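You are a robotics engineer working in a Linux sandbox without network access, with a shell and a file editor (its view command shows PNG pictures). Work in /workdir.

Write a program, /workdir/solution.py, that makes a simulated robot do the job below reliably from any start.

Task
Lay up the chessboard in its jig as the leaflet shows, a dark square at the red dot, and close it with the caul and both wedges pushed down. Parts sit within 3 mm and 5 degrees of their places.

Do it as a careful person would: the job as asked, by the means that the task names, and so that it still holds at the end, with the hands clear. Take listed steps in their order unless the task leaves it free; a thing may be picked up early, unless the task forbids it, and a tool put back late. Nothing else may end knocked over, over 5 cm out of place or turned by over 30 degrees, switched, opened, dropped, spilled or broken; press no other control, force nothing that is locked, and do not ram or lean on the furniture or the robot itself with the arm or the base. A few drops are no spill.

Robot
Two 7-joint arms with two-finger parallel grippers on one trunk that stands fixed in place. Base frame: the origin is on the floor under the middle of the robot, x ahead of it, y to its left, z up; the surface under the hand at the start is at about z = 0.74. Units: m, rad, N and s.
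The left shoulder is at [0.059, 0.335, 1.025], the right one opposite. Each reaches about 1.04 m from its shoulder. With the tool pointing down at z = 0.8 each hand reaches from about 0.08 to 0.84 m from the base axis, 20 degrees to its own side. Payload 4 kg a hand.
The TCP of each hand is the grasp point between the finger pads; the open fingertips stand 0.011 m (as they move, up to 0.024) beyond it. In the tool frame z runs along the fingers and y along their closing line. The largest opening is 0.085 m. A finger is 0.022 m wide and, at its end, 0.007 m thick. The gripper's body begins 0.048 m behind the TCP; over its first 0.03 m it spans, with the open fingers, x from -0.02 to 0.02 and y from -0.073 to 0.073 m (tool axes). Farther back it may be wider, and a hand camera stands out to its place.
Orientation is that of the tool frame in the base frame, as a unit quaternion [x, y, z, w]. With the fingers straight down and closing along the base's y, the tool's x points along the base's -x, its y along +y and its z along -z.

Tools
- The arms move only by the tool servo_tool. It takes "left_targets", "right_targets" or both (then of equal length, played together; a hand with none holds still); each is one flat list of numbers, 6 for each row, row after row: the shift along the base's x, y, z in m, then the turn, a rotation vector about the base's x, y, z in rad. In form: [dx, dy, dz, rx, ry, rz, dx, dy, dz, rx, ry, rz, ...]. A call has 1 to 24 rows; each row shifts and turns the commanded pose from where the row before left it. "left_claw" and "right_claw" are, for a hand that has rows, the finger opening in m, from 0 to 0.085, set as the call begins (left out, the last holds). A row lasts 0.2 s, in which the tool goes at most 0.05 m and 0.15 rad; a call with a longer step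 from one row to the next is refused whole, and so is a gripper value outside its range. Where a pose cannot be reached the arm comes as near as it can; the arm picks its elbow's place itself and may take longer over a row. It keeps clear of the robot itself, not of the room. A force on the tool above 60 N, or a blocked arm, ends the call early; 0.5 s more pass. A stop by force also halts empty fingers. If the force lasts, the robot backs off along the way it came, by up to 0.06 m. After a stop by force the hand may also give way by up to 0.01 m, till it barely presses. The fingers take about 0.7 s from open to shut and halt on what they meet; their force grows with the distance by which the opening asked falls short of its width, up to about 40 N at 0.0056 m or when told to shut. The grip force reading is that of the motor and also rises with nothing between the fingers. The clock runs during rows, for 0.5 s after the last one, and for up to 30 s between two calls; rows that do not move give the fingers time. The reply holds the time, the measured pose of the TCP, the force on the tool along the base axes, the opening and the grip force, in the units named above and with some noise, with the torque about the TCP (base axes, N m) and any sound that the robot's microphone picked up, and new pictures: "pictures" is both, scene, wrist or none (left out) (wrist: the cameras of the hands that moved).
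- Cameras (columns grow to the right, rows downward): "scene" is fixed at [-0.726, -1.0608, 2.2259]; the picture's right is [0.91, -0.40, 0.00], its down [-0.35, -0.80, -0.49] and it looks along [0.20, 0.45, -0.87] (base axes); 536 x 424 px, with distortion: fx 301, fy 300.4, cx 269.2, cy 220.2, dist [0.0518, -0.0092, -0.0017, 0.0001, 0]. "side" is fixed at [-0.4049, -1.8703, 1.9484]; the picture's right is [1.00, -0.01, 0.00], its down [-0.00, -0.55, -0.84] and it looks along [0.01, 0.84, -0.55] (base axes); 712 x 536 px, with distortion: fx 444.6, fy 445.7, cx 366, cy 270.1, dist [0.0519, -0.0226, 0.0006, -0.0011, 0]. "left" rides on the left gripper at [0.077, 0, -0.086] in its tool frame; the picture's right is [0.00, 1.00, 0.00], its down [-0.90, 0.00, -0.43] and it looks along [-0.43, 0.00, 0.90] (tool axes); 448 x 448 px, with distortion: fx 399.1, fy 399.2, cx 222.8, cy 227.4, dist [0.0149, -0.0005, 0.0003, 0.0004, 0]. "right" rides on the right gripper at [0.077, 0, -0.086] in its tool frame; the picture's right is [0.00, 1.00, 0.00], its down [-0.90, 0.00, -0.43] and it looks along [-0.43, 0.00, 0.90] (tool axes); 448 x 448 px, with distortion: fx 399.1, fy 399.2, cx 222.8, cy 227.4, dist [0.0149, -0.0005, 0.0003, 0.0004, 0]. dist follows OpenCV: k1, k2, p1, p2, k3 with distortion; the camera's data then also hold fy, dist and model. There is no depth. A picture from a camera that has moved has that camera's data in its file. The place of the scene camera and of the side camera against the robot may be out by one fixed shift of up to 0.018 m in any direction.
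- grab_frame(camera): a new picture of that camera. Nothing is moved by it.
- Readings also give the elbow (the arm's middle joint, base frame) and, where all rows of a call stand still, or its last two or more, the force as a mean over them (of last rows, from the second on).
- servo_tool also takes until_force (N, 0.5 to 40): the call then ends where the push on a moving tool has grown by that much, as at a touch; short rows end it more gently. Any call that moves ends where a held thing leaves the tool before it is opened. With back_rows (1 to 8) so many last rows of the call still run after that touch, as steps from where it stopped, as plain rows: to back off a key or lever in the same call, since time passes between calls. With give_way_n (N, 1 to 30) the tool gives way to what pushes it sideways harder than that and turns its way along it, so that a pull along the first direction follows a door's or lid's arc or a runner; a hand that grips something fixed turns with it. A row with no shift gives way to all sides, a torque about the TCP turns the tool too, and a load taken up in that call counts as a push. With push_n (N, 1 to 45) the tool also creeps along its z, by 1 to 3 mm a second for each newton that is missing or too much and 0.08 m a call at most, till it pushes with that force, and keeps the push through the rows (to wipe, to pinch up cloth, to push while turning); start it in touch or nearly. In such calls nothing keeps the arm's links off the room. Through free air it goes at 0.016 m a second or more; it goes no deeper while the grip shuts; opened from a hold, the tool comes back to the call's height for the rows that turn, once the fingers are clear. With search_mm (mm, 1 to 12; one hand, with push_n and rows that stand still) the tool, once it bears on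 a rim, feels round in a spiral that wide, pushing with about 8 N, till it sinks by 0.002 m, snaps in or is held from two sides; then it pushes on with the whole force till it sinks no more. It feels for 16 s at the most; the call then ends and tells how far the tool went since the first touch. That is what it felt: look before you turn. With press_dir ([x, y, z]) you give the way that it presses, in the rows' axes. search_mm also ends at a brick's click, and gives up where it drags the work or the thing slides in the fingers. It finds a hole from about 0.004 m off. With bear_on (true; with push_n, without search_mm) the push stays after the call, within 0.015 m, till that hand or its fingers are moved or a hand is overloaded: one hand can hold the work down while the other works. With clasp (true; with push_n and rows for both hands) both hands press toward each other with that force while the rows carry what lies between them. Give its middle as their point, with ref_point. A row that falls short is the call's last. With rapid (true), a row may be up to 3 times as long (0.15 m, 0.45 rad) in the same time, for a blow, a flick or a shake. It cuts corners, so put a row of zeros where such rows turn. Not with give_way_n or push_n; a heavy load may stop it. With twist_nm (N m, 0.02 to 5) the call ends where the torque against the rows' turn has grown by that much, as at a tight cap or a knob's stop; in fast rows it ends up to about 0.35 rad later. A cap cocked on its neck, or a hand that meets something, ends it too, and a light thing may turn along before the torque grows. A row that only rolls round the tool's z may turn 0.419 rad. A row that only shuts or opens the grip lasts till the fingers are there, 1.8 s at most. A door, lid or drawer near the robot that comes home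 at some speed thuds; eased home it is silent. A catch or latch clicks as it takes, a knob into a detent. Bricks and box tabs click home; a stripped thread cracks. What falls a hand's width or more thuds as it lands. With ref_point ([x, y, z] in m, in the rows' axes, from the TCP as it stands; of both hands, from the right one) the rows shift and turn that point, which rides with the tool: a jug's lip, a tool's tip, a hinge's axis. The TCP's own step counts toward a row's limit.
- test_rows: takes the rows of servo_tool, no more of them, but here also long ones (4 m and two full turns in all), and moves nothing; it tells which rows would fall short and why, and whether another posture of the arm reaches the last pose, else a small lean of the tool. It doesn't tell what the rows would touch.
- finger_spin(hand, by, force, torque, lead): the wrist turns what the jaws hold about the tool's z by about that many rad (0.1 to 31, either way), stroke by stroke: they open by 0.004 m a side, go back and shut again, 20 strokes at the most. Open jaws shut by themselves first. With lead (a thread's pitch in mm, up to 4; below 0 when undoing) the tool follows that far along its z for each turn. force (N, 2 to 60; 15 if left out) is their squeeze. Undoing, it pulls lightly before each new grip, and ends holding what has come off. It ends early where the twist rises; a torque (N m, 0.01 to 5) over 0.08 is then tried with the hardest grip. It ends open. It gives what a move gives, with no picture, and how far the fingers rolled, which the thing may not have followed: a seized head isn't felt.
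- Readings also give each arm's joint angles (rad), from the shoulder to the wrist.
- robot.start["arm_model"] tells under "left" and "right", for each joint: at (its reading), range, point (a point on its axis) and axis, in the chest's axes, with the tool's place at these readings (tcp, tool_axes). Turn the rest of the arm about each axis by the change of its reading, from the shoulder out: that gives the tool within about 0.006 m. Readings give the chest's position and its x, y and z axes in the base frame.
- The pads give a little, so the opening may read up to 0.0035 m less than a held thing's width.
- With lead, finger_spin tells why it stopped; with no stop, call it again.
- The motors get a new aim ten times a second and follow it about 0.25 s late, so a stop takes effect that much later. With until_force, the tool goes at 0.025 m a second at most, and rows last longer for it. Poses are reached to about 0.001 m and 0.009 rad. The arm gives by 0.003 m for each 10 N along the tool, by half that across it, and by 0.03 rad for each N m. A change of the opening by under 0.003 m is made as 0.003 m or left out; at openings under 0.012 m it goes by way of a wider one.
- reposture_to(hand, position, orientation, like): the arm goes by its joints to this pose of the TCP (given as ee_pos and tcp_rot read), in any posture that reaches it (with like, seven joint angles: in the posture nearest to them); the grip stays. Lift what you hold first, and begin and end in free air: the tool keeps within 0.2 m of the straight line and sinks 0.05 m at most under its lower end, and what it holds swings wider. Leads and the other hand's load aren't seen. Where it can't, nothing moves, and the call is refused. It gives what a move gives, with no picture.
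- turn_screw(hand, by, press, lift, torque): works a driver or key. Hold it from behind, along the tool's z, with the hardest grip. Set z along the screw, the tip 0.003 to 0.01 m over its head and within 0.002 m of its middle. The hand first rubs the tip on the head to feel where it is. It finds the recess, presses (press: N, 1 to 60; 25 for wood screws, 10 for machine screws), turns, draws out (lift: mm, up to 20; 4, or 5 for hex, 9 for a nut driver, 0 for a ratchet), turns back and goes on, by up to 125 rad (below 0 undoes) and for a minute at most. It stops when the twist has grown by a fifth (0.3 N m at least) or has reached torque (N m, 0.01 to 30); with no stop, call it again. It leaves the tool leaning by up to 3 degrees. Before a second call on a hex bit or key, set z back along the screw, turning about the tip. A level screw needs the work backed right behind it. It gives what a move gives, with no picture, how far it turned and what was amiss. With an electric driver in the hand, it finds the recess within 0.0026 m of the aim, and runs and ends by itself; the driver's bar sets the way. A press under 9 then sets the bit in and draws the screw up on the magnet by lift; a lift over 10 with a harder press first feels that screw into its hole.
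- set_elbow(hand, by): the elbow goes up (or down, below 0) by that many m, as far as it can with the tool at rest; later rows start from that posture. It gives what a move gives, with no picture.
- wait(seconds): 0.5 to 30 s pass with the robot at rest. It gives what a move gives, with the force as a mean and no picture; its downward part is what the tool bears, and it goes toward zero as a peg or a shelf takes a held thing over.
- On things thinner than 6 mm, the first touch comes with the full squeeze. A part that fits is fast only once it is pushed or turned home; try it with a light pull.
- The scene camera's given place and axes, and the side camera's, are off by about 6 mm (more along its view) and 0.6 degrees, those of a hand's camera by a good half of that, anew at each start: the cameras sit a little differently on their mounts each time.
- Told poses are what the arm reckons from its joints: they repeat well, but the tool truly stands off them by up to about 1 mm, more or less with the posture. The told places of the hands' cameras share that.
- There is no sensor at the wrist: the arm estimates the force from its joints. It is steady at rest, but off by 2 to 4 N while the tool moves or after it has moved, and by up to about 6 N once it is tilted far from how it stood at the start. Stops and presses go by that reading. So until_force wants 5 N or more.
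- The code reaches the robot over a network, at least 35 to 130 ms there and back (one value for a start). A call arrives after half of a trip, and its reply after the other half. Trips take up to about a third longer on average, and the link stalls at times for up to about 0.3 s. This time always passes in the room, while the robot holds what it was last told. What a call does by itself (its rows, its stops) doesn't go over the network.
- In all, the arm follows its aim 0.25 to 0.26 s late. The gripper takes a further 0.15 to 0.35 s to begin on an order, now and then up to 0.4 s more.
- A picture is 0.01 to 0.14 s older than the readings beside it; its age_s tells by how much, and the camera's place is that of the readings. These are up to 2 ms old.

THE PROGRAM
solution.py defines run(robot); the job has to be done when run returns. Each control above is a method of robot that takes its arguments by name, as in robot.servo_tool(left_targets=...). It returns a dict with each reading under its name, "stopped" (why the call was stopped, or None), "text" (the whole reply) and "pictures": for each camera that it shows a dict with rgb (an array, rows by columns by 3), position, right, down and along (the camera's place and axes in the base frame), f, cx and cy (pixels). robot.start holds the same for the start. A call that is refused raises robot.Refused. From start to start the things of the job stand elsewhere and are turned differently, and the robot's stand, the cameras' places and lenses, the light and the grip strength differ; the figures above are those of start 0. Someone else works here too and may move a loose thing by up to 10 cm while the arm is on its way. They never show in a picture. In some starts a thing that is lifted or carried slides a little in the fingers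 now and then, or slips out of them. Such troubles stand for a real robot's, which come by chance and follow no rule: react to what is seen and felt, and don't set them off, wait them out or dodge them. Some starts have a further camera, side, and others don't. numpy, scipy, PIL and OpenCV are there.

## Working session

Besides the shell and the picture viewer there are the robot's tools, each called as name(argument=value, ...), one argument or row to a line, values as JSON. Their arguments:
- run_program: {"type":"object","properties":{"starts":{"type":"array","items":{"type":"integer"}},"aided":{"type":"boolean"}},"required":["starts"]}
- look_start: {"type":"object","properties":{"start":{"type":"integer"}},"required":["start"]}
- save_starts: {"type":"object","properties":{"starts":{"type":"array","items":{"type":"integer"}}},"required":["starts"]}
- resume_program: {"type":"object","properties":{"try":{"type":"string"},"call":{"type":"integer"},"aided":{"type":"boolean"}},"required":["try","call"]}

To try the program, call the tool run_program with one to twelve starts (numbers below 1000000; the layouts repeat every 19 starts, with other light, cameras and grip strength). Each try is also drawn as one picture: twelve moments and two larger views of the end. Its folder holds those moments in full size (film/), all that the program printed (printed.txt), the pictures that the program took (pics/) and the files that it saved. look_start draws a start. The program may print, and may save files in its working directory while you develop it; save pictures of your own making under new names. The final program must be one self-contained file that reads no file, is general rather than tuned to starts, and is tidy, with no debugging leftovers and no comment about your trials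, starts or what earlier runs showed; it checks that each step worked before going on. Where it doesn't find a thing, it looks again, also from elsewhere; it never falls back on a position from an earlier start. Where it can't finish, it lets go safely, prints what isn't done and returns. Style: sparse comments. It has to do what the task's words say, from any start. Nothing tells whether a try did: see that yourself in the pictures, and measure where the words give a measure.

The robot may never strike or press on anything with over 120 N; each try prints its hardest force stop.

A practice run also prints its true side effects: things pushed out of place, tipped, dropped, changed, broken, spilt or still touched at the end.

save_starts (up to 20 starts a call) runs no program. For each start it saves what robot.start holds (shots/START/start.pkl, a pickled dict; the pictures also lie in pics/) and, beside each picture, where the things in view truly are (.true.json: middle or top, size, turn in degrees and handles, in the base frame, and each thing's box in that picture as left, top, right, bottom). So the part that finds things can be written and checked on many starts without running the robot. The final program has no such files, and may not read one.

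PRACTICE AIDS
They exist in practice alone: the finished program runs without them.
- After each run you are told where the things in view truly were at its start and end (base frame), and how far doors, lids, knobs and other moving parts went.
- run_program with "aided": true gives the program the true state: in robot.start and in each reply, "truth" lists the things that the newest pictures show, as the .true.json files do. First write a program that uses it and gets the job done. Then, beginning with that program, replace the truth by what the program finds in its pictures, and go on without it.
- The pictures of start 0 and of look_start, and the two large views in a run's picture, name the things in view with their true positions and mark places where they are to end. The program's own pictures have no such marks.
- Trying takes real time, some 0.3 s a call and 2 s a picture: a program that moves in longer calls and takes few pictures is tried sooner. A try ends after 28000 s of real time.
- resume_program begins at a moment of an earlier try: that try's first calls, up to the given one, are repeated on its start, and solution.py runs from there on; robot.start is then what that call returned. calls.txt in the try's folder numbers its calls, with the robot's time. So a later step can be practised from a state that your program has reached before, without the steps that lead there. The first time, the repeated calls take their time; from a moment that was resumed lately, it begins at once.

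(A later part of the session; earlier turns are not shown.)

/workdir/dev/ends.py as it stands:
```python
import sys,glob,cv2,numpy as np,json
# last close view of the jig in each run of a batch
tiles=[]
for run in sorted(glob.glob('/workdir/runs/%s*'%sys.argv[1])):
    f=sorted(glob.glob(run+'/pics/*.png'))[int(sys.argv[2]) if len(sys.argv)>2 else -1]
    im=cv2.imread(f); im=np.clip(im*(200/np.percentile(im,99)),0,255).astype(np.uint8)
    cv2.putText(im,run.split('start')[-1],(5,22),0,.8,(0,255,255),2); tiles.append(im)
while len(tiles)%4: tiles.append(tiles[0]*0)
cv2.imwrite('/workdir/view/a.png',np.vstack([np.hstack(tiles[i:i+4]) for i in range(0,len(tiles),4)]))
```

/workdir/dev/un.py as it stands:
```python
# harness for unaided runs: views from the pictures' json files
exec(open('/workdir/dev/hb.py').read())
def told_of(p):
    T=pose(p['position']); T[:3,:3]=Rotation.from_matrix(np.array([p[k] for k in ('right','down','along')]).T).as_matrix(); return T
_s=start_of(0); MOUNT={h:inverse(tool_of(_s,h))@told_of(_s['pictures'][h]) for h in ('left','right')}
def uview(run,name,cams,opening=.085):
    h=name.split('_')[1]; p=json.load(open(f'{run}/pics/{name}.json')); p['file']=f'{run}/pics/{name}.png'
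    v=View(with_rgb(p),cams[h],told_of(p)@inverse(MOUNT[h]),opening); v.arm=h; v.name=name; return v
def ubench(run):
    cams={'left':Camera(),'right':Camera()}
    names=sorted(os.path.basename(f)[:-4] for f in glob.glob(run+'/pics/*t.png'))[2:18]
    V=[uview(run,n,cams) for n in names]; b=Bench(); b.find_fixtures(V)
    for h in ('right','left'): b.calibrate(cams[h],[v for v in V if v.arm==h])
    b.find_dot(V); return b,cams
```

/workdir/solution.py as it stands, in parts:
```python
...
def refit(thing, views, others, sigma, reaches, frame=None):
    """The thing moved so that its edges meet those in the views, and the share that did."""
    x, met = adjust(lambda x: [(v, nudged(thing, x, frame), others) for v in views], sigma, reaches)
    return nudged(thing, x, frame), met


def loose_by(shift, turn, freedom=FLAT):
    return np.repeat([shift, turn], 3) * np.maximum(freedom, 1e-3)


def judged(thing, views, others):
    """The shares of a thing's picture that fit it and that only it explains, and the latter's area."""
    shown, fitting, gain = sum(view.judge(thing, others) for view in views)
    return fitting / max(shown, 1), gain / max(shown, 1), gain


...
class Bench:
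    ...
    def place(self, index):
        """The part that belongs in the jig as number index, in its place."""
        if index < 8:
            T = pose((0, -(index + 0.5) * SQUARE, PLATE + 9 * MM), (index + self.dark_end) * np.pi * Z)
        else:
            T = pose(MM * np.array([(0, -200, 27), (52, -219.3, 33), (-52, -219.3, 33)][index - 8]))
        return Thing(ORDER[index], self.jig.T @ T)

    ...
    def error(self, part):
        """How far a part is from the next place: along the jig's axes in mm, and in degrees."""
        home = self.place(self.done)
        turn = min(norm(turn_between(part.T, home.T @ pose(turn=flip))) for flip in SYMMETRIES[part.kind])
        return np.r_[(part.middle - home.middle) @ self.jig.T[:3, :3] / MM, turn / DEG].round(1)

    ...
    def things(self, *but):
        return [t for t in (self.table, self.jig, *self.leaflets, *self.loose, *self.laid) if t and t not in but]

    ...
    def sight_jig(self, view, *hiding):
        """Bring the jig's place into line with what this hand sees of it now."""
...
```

View /workdir/view/a.png

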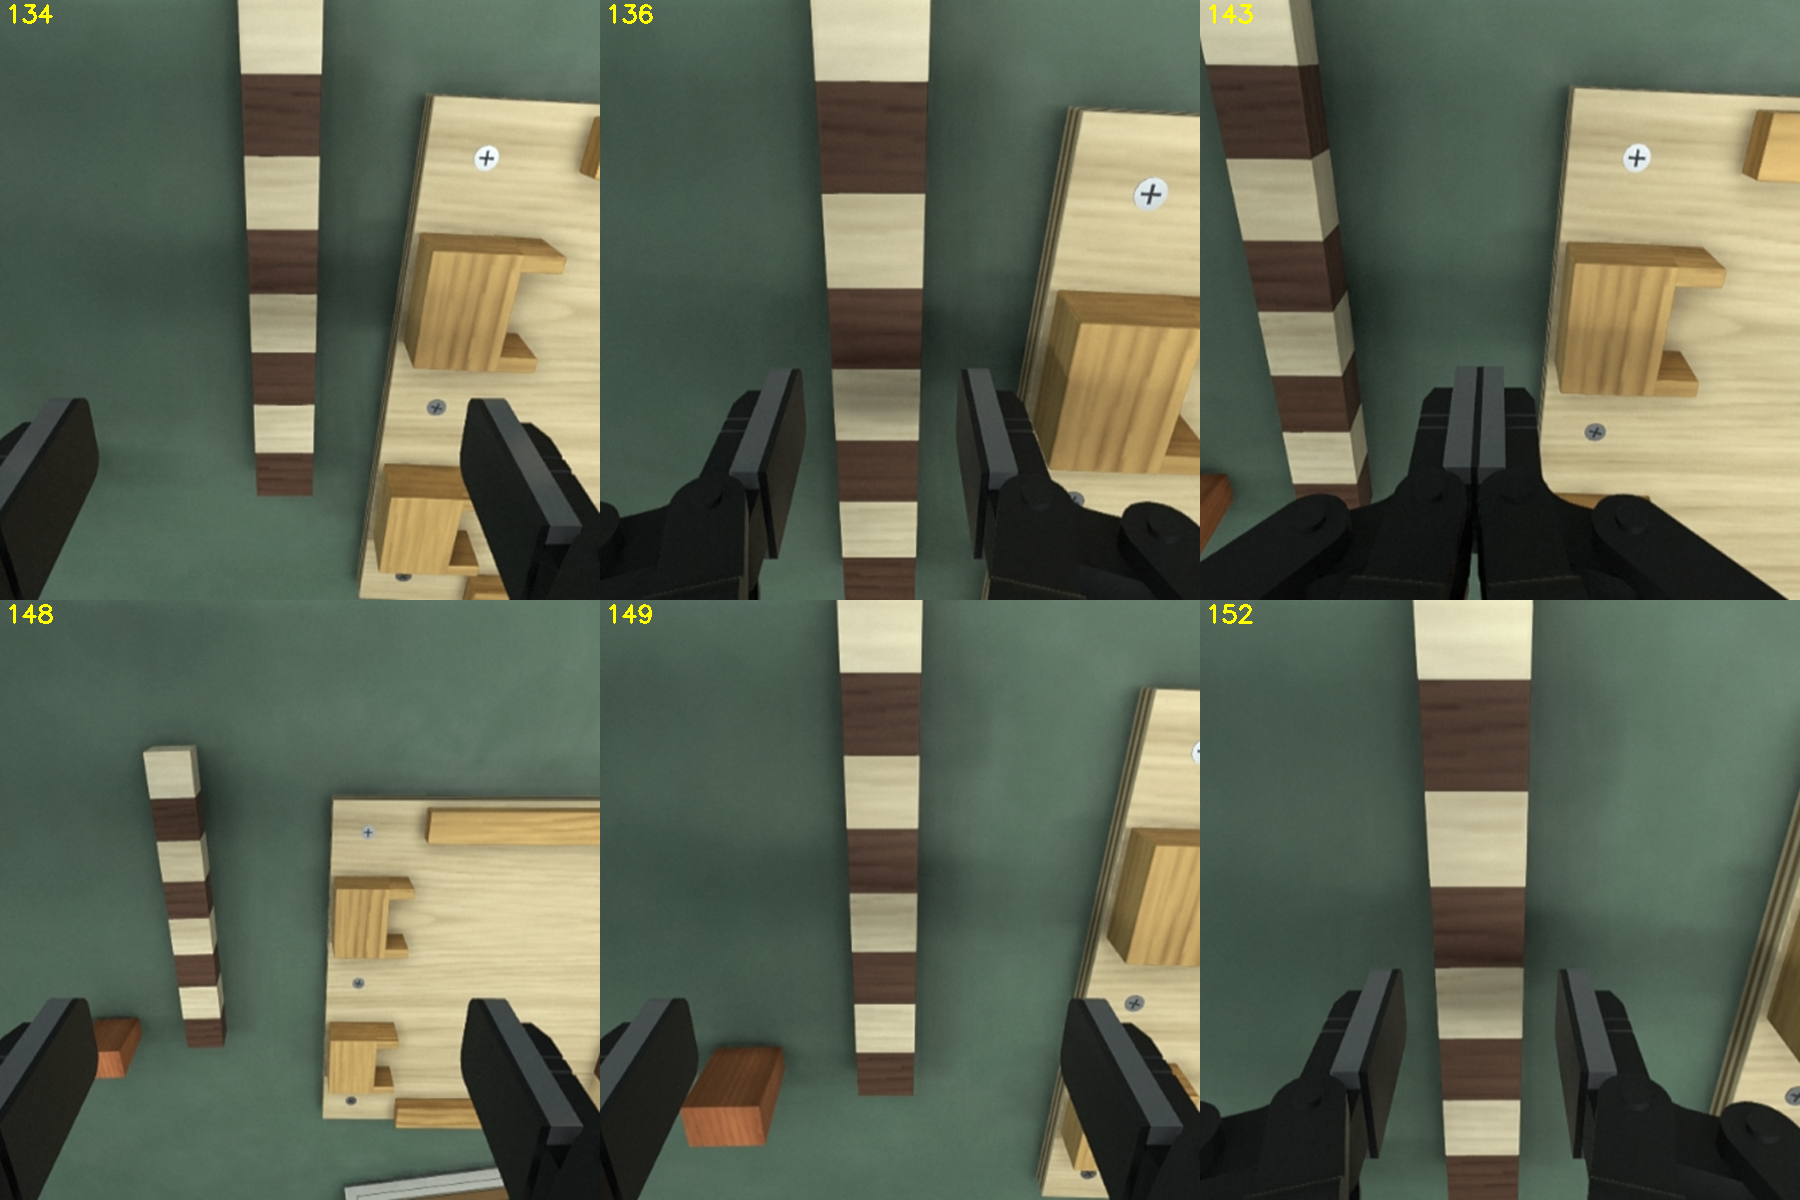

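run_program(
  starts=[513487,493276,604157,950864,824758,624687,232258],
)

```text
start 513487: the program ran to its end; ended at 751 s after 340 calls; force stops 0; side effects: none; picture: runs/040_start513487/film.png
truly, at the start (base frame, m): checkered strip middle [0.546, 0.064, 0.749], turned -89.0 degrees; checkered strip middle [0.571, 0.112, 0.749], turned -89.0 degrees; checkered strip middle [0.579, 0.158, 0.749], turned 90.0 degrees; checkered strip middle [0.559, 0.233, 0.749], turned -88.0 degrees; checkered strip middle [0.521, -0.336, 0.749], turned -88.0 degrees; checkered strip middle [0.753, -0.407, 0.749], turned -93.0 degrees; checkered strip middle [0.484, -0.623, 0.749], turned -78.0 degrees; checkered strip middle [0.585, -0.473, 0.749], turned -93.0 degrees; red caul middle [0.526, 0.294, 0.755], turned 81.0 degrees; cherry wedge middle [0.542, -0.416, 0.761], turned -67.0 degrees; cherry wedge middle [0.578, -0.528, 0.761], turned 29.0 degrees; leaflet middle [0.847, -0.124, 0.873], turned -93.0 degrees
truly, at the end (base frame, m): checkered strip middle [0.605, -0.072, 0.761], turned -90.0 degrees; checkered strip middle [0.605, -0.192, 0.761], turned 90.0 degrees; checkered strip middle [0.605, -0.168, 0.761], turned -90.0 degrees; checkered strip middle [0.604, -0.048, 0.761], turned 90.0 degrees; checkered strip middle [0.605, -0.024, 0.761], turned -90.0 degrees; checkered strip middle [0.605, -0.12, 0.761], turned -90.0 degrees; checkered strip middle [0.605, -0.096, 0.761], turned 90.0 degrees; checkered strip middle [0.605, -0.144, 0.761], turned 90.0 degrees; red caul middle [0.604, -0.212, 0.767], turned -90.0 degrees; cherry wedge middle [0.552, -0.231, 0.773], turned -90.0 degrees; cherry wedge middle [0.656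, -0.231, 0.773], turned -90.0 degrees; pointed oak bar middle [0.545, 0.449, 0.749], turned 1.0 degrees; pointed oak bar middle [0.545, 0.496, 0.749], turned 5.0 degrees; pointed oak bar middle [0.545, 0.543, 0.749], turned -2.0 degrees; pointed oak bar middle [0.545, 0.59, 0.749], turned 5.0 degrees; pointed oak bar middle [0.66, 0.449, 0.749], turned 3.0 degrees
Setback with 1 of 11 parts laid: the strip has moved.

start 493276: the program ran to its end; ended at 767 s after 332 calls; force stops 0; side effects: none; picture: runs/040_start493276/film.png
truly, at the start (base frame, m): checkered strip middle [0.456, 0.163, 0.749], turned -60.0 degrees; checkered strip middle [0.435, -0.131, 0.749], turned -165.0 degrees; checkered strip middle [0.662, 0.263, 0.749], turned -99.0 degrees; checkered strip middle [0.519, 0.346, 0.749], turned -101.0 degrees; checkered strip middle [0.583, -0.203, 0.749], turned 91.0 degrees; checkered strip middle [0.6, -0.268, 0.749], turned 87.0 degrees; checkered strip middle [0.495, -0.473, 0.749], turned 100.0 degrees; checkered strip middle [0.579, -0.377, 0.749], turned -84.0 degrees; red caul middle [0.615, 0.453, 0.755], turned -121.0 degrees; cherry wedge middle [0.65, -0.321, 0.761], turned 125.0 degrees; cherry wedge middle [0.736, -0.467, 0.761], turned -38.0 degrees; leaflet middle [0.85, -0.146, 0.873], turned -99.0 degrees
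truly, at the end (base frame, m): checkered strip middle [0.605, -0.02, 0.761], turned -90.0 degrees; checkered strip middle [0.605, -0.068, 0.761], turned -90.0 degrees; checkered strip middle [0.605, 0.004, 0.761], turned 90.0 degrees; checkered strip middle [0.605, 0.028, 0.761], turned -90.0 degrees; checkered strip middle [0.605, -0.092, 0.761], turned 90.0 degrees; checkered strip middle [0.605, 0.052, 0.761], turned 90.0 degrees; checkered strip middle [0.606, 0.076, 0.761], turned -90.0 degrees; checkered strip middle [0.606, -0.044, 0.761], turned 90.0 degrees; red caul middle [0.604, -0.112, 0.767], turned 90.0 degrees; cherry wedge middle [0.553, -0.131, 0.773], turned -90.0 degrees; cherry wedge middle [0.657, -0.131, 0.773], turned -90.0 degrees; pointed oak bar middle [0.545, 0.549, 0.749], turned 1.0 degrees; pointed oak bar middle [0.545, 0.596, 0.749], turned 5.0 degrees; pointed oak bar middle [0.545, 0.643, 0.749], turned -2.0 degrees; pointed oak bar middle [0.66, 0.549, 0.749], turned 3.0 degrees; pointed oak bar middle [0.66, 0.596, 0.749], turned -5.0 degrees

start 604157: the program ran to its end; ended at 798 s after 354 calls; force stops 0; side effects: none; picture: runs/040_start604157/film.png
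truly, at the start (base frame, m): checkered strip middle [0.607, 0.267, 0.749], turned -83.0 degrees; checkered strip middle [0.423, 0.168, 0.749], turned -25.0 degrees; checkered strip middle [0.624, 0.365, 0.749], turned -96.0 degrees; checkered strip middle [0.612, 0.428, 0.749], turned -85.0 degrees; checkered strip middle [0.399, -0.16, 0.749], turned 147.0 degrees; checkered strip middle [0.575, -0.157, 0.749], turned -99.0 degrees; checkered strip middle [0.686, -0.437, 0.749], turned -119.0 degrees; checkered strip middle [0.711, -0.246, 0.749], turned -85.0 degrees; red caul middle [0.59, 0.522, 0.755], turned -122.0 degrees; cherry wedge middle [0.464, -0.284, 0.761], turned 28.0 degrees
truly, at the end (base frame, m): checkered strip middle [0.605, 0.152, 0.761], turned 90.0 degrees; checkered strip middle [0.605, 0.176, 0.761], turned -90.0 degrees; checkered strip middle [0.605, 0.128, 0.761], turned -90.0 degrees; checkered strip middle [0.605, 0.104, 0.761], turned 90.0 degrees; checkered strip middle [0.606, 0.08, 0.761], turned -90.0 degrees; checkered strip middle [0.605, 0.056, 0.761], turned 90.0 degrees; checkered strip middle [0.605, 0.008, 0.761], turned 90.0 degrees; checkered strip middle [0.606, 0.032, 0.761], turned -90.0 degrees; red caul middle [0.605, -0.012, 0.767], turned 90.0 degrees; cherry wedge middle [0.657, -0.031, 0.773], turned -90.0 degrees; pointed oak bar middle [0.545, 0.649, 0.749], turned 1.0 degrees; pointed oak bar middle [0.545, 0.696, 0.749], turned 5.0 degrees; pointed oak bar middle [0.66, 0.649, 0.749], turned 3.0 degrees; pointed oak bar middle [0.545, 0.743, 0.749], turned -2.0 degrees
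Setback with 0 of 11 parts laid: the strip has moved.
Setback with 5 of 11 parts laid: stopped in row 16 (right hand): the held thing left the tool; the commanded pose is now the measured one.

start 950864: the program ran to its end; ended at 854 s after 354 calls; force stops 0; side effects: none; picture: runs/040_start950864/film.png
truly, at the start (base frame, m): checkered strip middle [0.632, 0.095, 0.749], turned -86.0 degrees; checkered strip middle [0.631, 0.152, 0.749], turned 96.0 degrees; checkered strip middle [0.608, 0.221, 0.749], turned 80.0 degrees; checkered strip middle [0.647, 0.315, 0.749], turned -88.0 degrees; checkered strip middle [0.7, -0.28, 0.749], turned 91.0 degrees; checkered strip middle [0.617, -0.332, 0.749], turned 94.0 degrees; checkered strip middle [0.45, -0.436, 0.749], turned 63.0 degrees; checkered strip middle [0.874, -0.459, 0.749], turned 21.0 degrees; red caul middle [0.72, 0.39, 0.755], turned 82.0 degrees; cherry wedge middle [0.545, -0.598, 0.761], turned 1.0 degrees; cherry wedge middle [0.663, -0.54, 0.761], turned 79.0 degrees
truly, at the end (base frame, m): checkered strip middle [0.655, -0.118, 0.761], turned -90.0 degrees; checkered strip middle [0.655, -0.094, 0.761], turned 90.0 degrees; checkered strip middle [0.655, -0.07, 0.761], turned -90.0 degrees; checkered strip middle [0.655, 0.002, 0.761], turned 90.0 degrees; checkered strip middle [0.655, 0.026, 0.761], turned -90.0 degrees; checkered strip middle [0.655, -0.022, 0.761], turned -90.0 degrees; checkered strip middle [0.655, -0.046, 0.761], turned 90.0 degrees; checkered strip middle [0.655, -0.142, 0.761], turned 90.0 degrees; red caul middle [0.654, -0.162, 0.767], turned 90.0 degrees; cherry wedge middle [0.707, -0.181, 0.773], turned -90.0 degrees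; cherry wedge middle [0.604, -0.181, 0.773], turned -90.0 degrees; pointed oak bar middle [0.595, 0.499, 0.749], turned 1.0 degrees; pointed oak bar middle [0.595, 0.546, 0.749], turned 5.0 degrees; pointed oak bar middle [0.595, 0.593, 0.749], turned -2.0 degrees; pointed oak bar middle [0.595, 0.64, 0.749], turned 5.0 degrees; pointed oak bar middle [0.71, 0.499, 0.749], turned 3.0 degrees
Setback with 0 of 11 parts laid: the strip has moved.

start 824758: the program ran to its end; ended at 940 s after 389 calls; force stops 0; side effects: none; picture: runs/040_start824758/film.png
truly, at the start (base frame, m): checkered strip middle [0.694, 0.158, 0.749], turned -85.0 degrees; checkered strip middle [0.605, 0.217, 0.749], turned -88.0 degrees; checkered strip middle [0.642, 0.273, 0.749], turned 85.0 degrees; checkered strip middle [0.776, 0.351, 0.749], turned -96.0 degrees; checkered strip middle [0.487, -0.218, 0.749], turned -169.0 degrees; checkered strip middle [0.764, -0.262, 0.749], turned -79.0 degrees; checkered strip middle [0.598, -0.329, 0.749], turned -13.0 degrees; checkered strip middle [0.879, -0.384, 0.749], turned -111.0 degrees; red caul middle [0.732, 0.444, 0.755], turned 73.0 degrees; cherry wedge middle [0.39, -0.441, 0.761], turned 117.0 degrees; cherry wedge middle [0.678, -0.352, 0.761], turned -164.0 degrees
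truly, at the end (base frame, m): checkered strip middle [0.655, 0.076, 0.761], turned -90.0 degrees; checkered strip middle [0.655, 0.052, 0.761], turned 90.0 degrees; checkered strip middle [0.655, -0.02, 0.761], turned -90.0 degrees; checkered strip middle [0.655, -0.068, 0.761], turned -90.0 degrees; checkered strip middle [0.655, 0.004, 0.761], turned 90.0 degrees; checkered strip middle [0.655, -0.044, 0.761], turned 90.0 degrees; checkered strip middle [0.656, 0.028, 0.761], turned -90.0 degrees; checkered strip middle [0.655, -0.092, 0.761], turned -90.0 degrees; red caul middle [0.654, -0.112, 0.767], turned 90.0 degrees; cherry wedge middle [0.706, -0.132, 0.773], turned -90.0 degrees; cherry wedge middle [0.603, -0.131, 0.773], turned -90.0 degrees; pointed oak bar middle [0.595, 0.549, 0.749], turned 1.0 degrees; pointed oak bar middle [0.595, 0.596, 0.749], turned 5.0 degrees; pointed oak bar middle [0.595, 0.643, 0.749], turned -2.0 degrees; pointed oak bar middle [0.71, 0.549, 0.749], turned 3.0 degrees; pointed oak bar middle [0.595, 0.69, 0.749], turned 5.0 degrees
Setback with 2 of 11 parts laid: stopped in row 7 (right hand): the held thing left the tool; the commanded pose is now the measured one.
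Setback with 7 of 11 parts laid: stopped in row 6 (right hand): the held thing left the tool; the commanded pose is now the measured one.

start 624687: the program ran to its end; ended at 736 s after 328 calls; force stops 0; side effects: none; picture: runs/040_start624687/film.png
truly, at the start (base frame, m): checkered strip middle [0.623, 0.248, 0.749], turned -90.0 degrees; checkered strip middle [0.458, 0.51, 0.749], turned -91.0 degrees; checkered strip middle [0.486, 0.359, 0.749], turned -87.0 degrees; checkered strip middle [0.749, 0.332, 0.749], turned -112.0 degrees; checkered strip middle [0.541, -0.129, 0.749], turned 88.0 degrees; checkered strip middle [0.568, -0.186, 0.749], turned 98.0 degrees; checkered strip middle [0.644, -0.245, 0.749], turned 89.0 degrees; checkered strip middle [0.583, -0.316, 0.749], turned -88.0 degrees; red caul middle [0.713, 0.479, 0.755], turned -95.0 degrees; cherry wedge middle [0.403, -0.209, 0.761], turned 5.0 degrees; cherry wedge middle [0.537, -0.402, 0.761], turned 84.0 degrees; pointed oak bar middle [0.545, 0.649, 0.749], turned 1.0 degrees; pointed oak bar middle [0.66, 0.649, 0.749], turned 3.0 degrees; pointed oak bar middle [0.545, 0.696, 0.749], turned 5.0 degrees; pointed oak bar middle [0.66, 0.696, 0.749], turned -5.0 degrees; pointed oak bar middle [0.545, 0.743, 0.749], turned -2.0 degrees
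truly, at the end (base frame, m): checkered strip middle [0.605, 0.176, 0.761], turned -90.0 degrees; checkered strip middle [0.606, 0.08, 0.761], turned -90.0 degrees; checkered strip middle [0.605, 0.152, 0.761], turned 90.0 degrees; checkered strip middle [0.605, 0.128, 0.761], turned -90.0 degrees; checkered strip middle [0.606, 0.032, 0.761], turned -90.0 degrees; checkered strip middle [0.606, 0.008, 0.761], turned 90.0 degrees; checkered strip middle [0.606, 0.056, 0.761], turned 90.0 degrees; checkered strip middle [0.605, 0.104, 0.761], turned 90.0 degrees; red caul middle [0.605, -0.012, 0.767], turned 90.0 degrees; cherry wedge middle [0.657, -0.032, 0.773], turned -90.0 degrees; cherry wedge middle [0.554, -0.031, 0.773], turned -90.0 degrees; pointed oak bar middle [0.545, 0.649, 0.749], turned 1.0 degrees; pointed oak bar middle [0.545, 0.696, 0.749], turned 5.0 degrees; pointed oak bar middle [0.66, 0.649, 0.749], turned 3.0 degrees; pointed oak bar middle [0.545, 0.743, 0.749], turned -2.0 degrees

start 232258: the program ran to its end; ended at 877 s after 390 calls; force stops 0; side effects: none; picture: runs/040_start232258/film.png
truly, at the start (base frame, m): checkered strip middle [0.618, 0.167, 0.749], turned -92.0 degrees; checkered strip middle [0.635, 0.214, 0.749], turned -90.0 degrees; checkered strip middle [0.652, 0.265, 0.749], turned 90.0 degrees; checkered strip middle [0.665, 0.351, 0.749], turned -62.0 degrees; checkered strip middle [0.603, -0.228, 0.749], turned 88.0 degrees; checkered strip middle [0.403, -0.08, 0.749], turned -11.0 degrees; checkered strip middle [0.457, -0.484, 0.749], turned 95.0 degrees; checkered strip middle [0.516, -0.42, 0.749], turned 90.0 degrees; red caul middle [0.46, 0.412, 0.755], turned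 109.0 degrees; cherry wedge middle [0.432, -0.216, 0.761], turned 165.0 degrees; cherry wedge middle [0.678, -0.316, 0.761], turned -52.0 degrees; leaflet middle [0.877, -0.067, 0.873], turned -85.0 degrees; pointed oak bar middle [0.545, 0.549, 0.749], turned 1.0 degrees
truly, at the end (base frame, m): checkered strip middle [0.605, 0.028, 0.761], turned -90.0 degrees; checkered strip middle [0.605, 0.004, 0.761], turned 90.0 degrees; checkered strip middle [0.605, 0.052, 0.761], turned 90.0 degrees; checkered strip middle [0.604, -0.092, 0.761], turned 90.0 degrees; checkered strip middle [0.605, 0.076, 0.761], turned -90.0 degrees; checkered strip middle [0.605, -0.068, 0.761], turned -90.0 degrees; checkered strip middle [0.606, -0.02, 0.761], turned -90.0 degrees; checkered strip middle [0.605, -0.044, 0.761], turned 90.0 degrees; red caul middle [0.604, -0.112, 0.767], turned 90.0 degrees; cherry wedge middle [0.658, -0.131, 0.773], turned -90.0 degrees; cherry wedge middle [0.553, -0.13, 0.773], turned -90.0 degrees; pointed oak bar middle [0.545, 0.549, 0.749], turned 1.0 degrees; pointed oak bar middle [0.545, 0.596, 0.749], turned 5.0 degrees; pointed oak bar middle [0.545, 0.643, 0.749], turned -2.0 degrees; pointed oak bar middle [0.66, 0.549, 0.749], turned 3.0 degrees; pointed oak bar middle [0.66, 0.596, 0.749], turned -5.0 degrees
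Setback with 0 of 11 parts laid: stopped in row 8 (right hand): the held thing left the tool; the commanded pose is now the measured one.
Setback with 9 of 11 parts laid: stopped in row 5 (right hand): the held thing left the tool; the commanded pose is now the measured one.
```

```bash
cd /workdir; python dev/ends.py 040 -2; cmp solution.py dev/final_v6.py && cmp solution.py runs/040_start604157/solution.py && cmp solution.py runs/039_start15045/solution.py && echo same; cat runs/039*/printed.txt runs/040*/printed.txt | sed 's/.*laid: //; s/stopped in row.*left the tool.*/slip/' | sort | uniq -c; grep -l "left the tool" runs/039*/printed.txt runs/040*/printed.txt | wc -l; cat > dev/t38.py <<'EOF'
exec(open('/workdir/dev/un.py').read())
run='/workdir/runs/040_start604157'
b,cams=ubench(run); names=sorted(os.path.basename(f)[:-4] for f in glob.glob(run+'/pics/*t.png'))
vs=[uview(run,n,cams) for n in names[-2:]]
b.sight_jig(vs[0])
for k in (9,10):
    b.done=k; o=b.things()+[b.place(19-k)]*(k==9); p,met=refit(b.place(k),vs,o,loose_by(.004,.05,[1,1,1,.3,.3,1]),(6,3,2)); print(k,b.error(p),round(met,2),np.round(judged(p,vs,o)[0],2))
EOF
python dev/t38.py
```

```text
same
     16 slip
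      6 the strip has moved.
9
9 [ 0.   0.5 -0.1  0.4] 0.58 0.93
10 [0.1 0.7 0.3 0.4] 0.7 0.8
```

View /workdir/view/a.png

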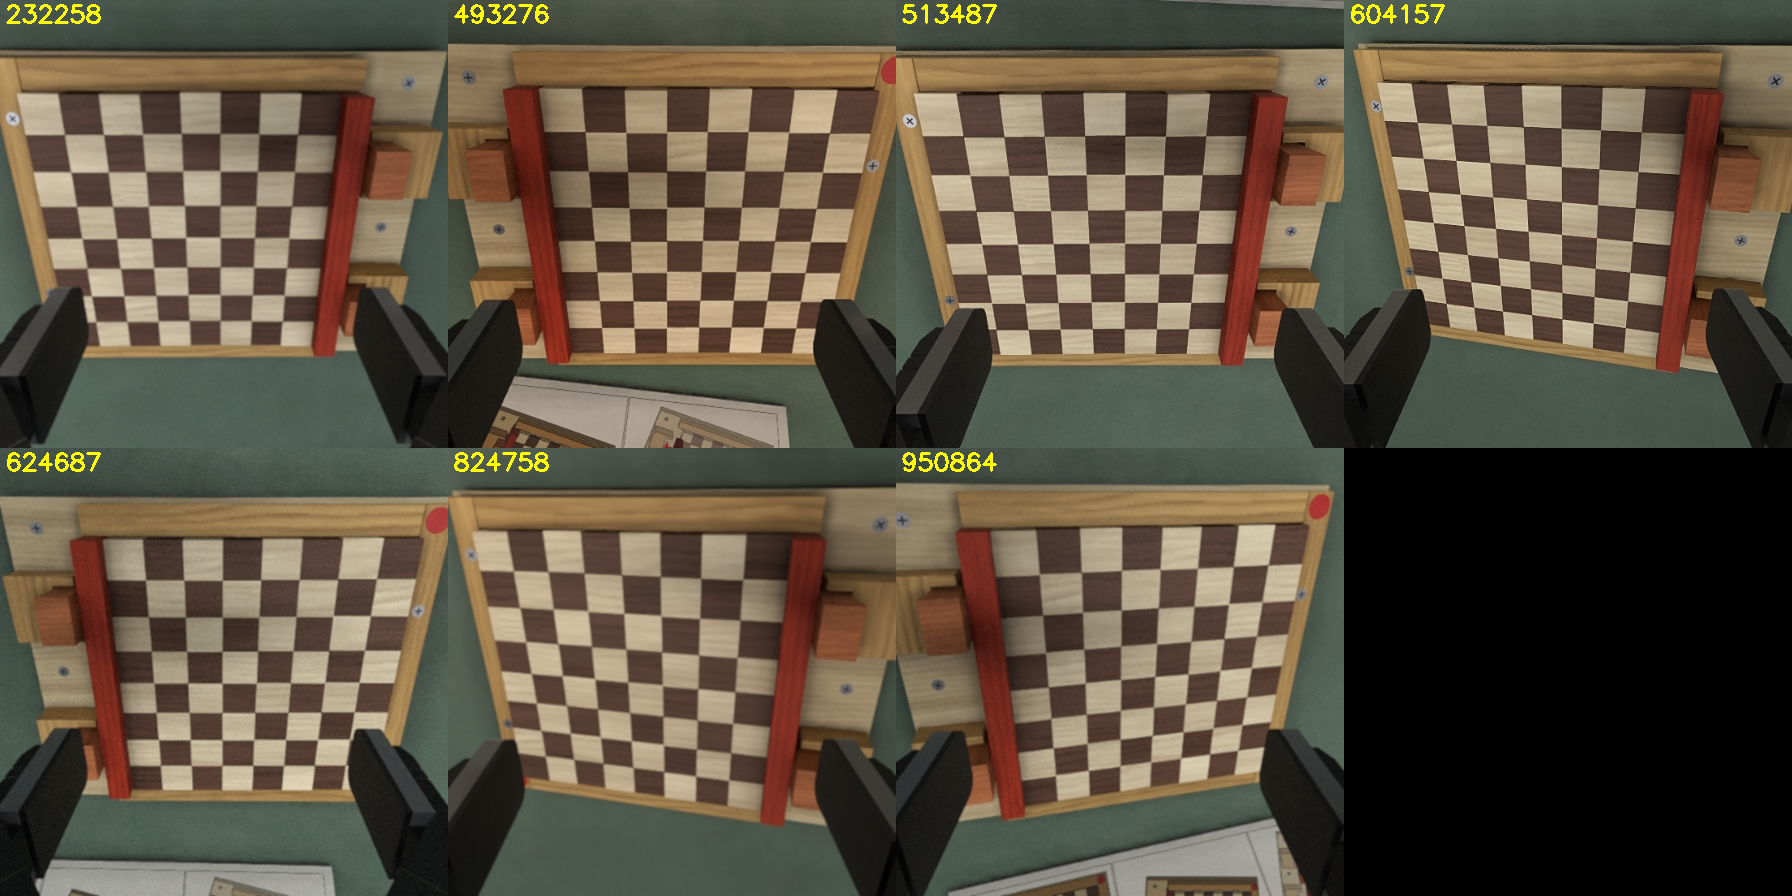

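```bash
cd /workdir && cmp solution.py dev/final_v6.py && echo same && python3 -c "import ast;ast.parse(open('solution.py').read());print('parses')" && wc -l solution.py && grep -nE "open\(|truth|imwrite|pickle|np\.load|np\.save" solution.py; grep -nE "^(import|from) " solution.py
```

```text
same
parses
1593 solution.py
2:import collections
3:import contextlib
4:import functools
5:import itertools
7:import cv2
8:import numpy as np
9:from scipy.spatial.transform import Rotation
```

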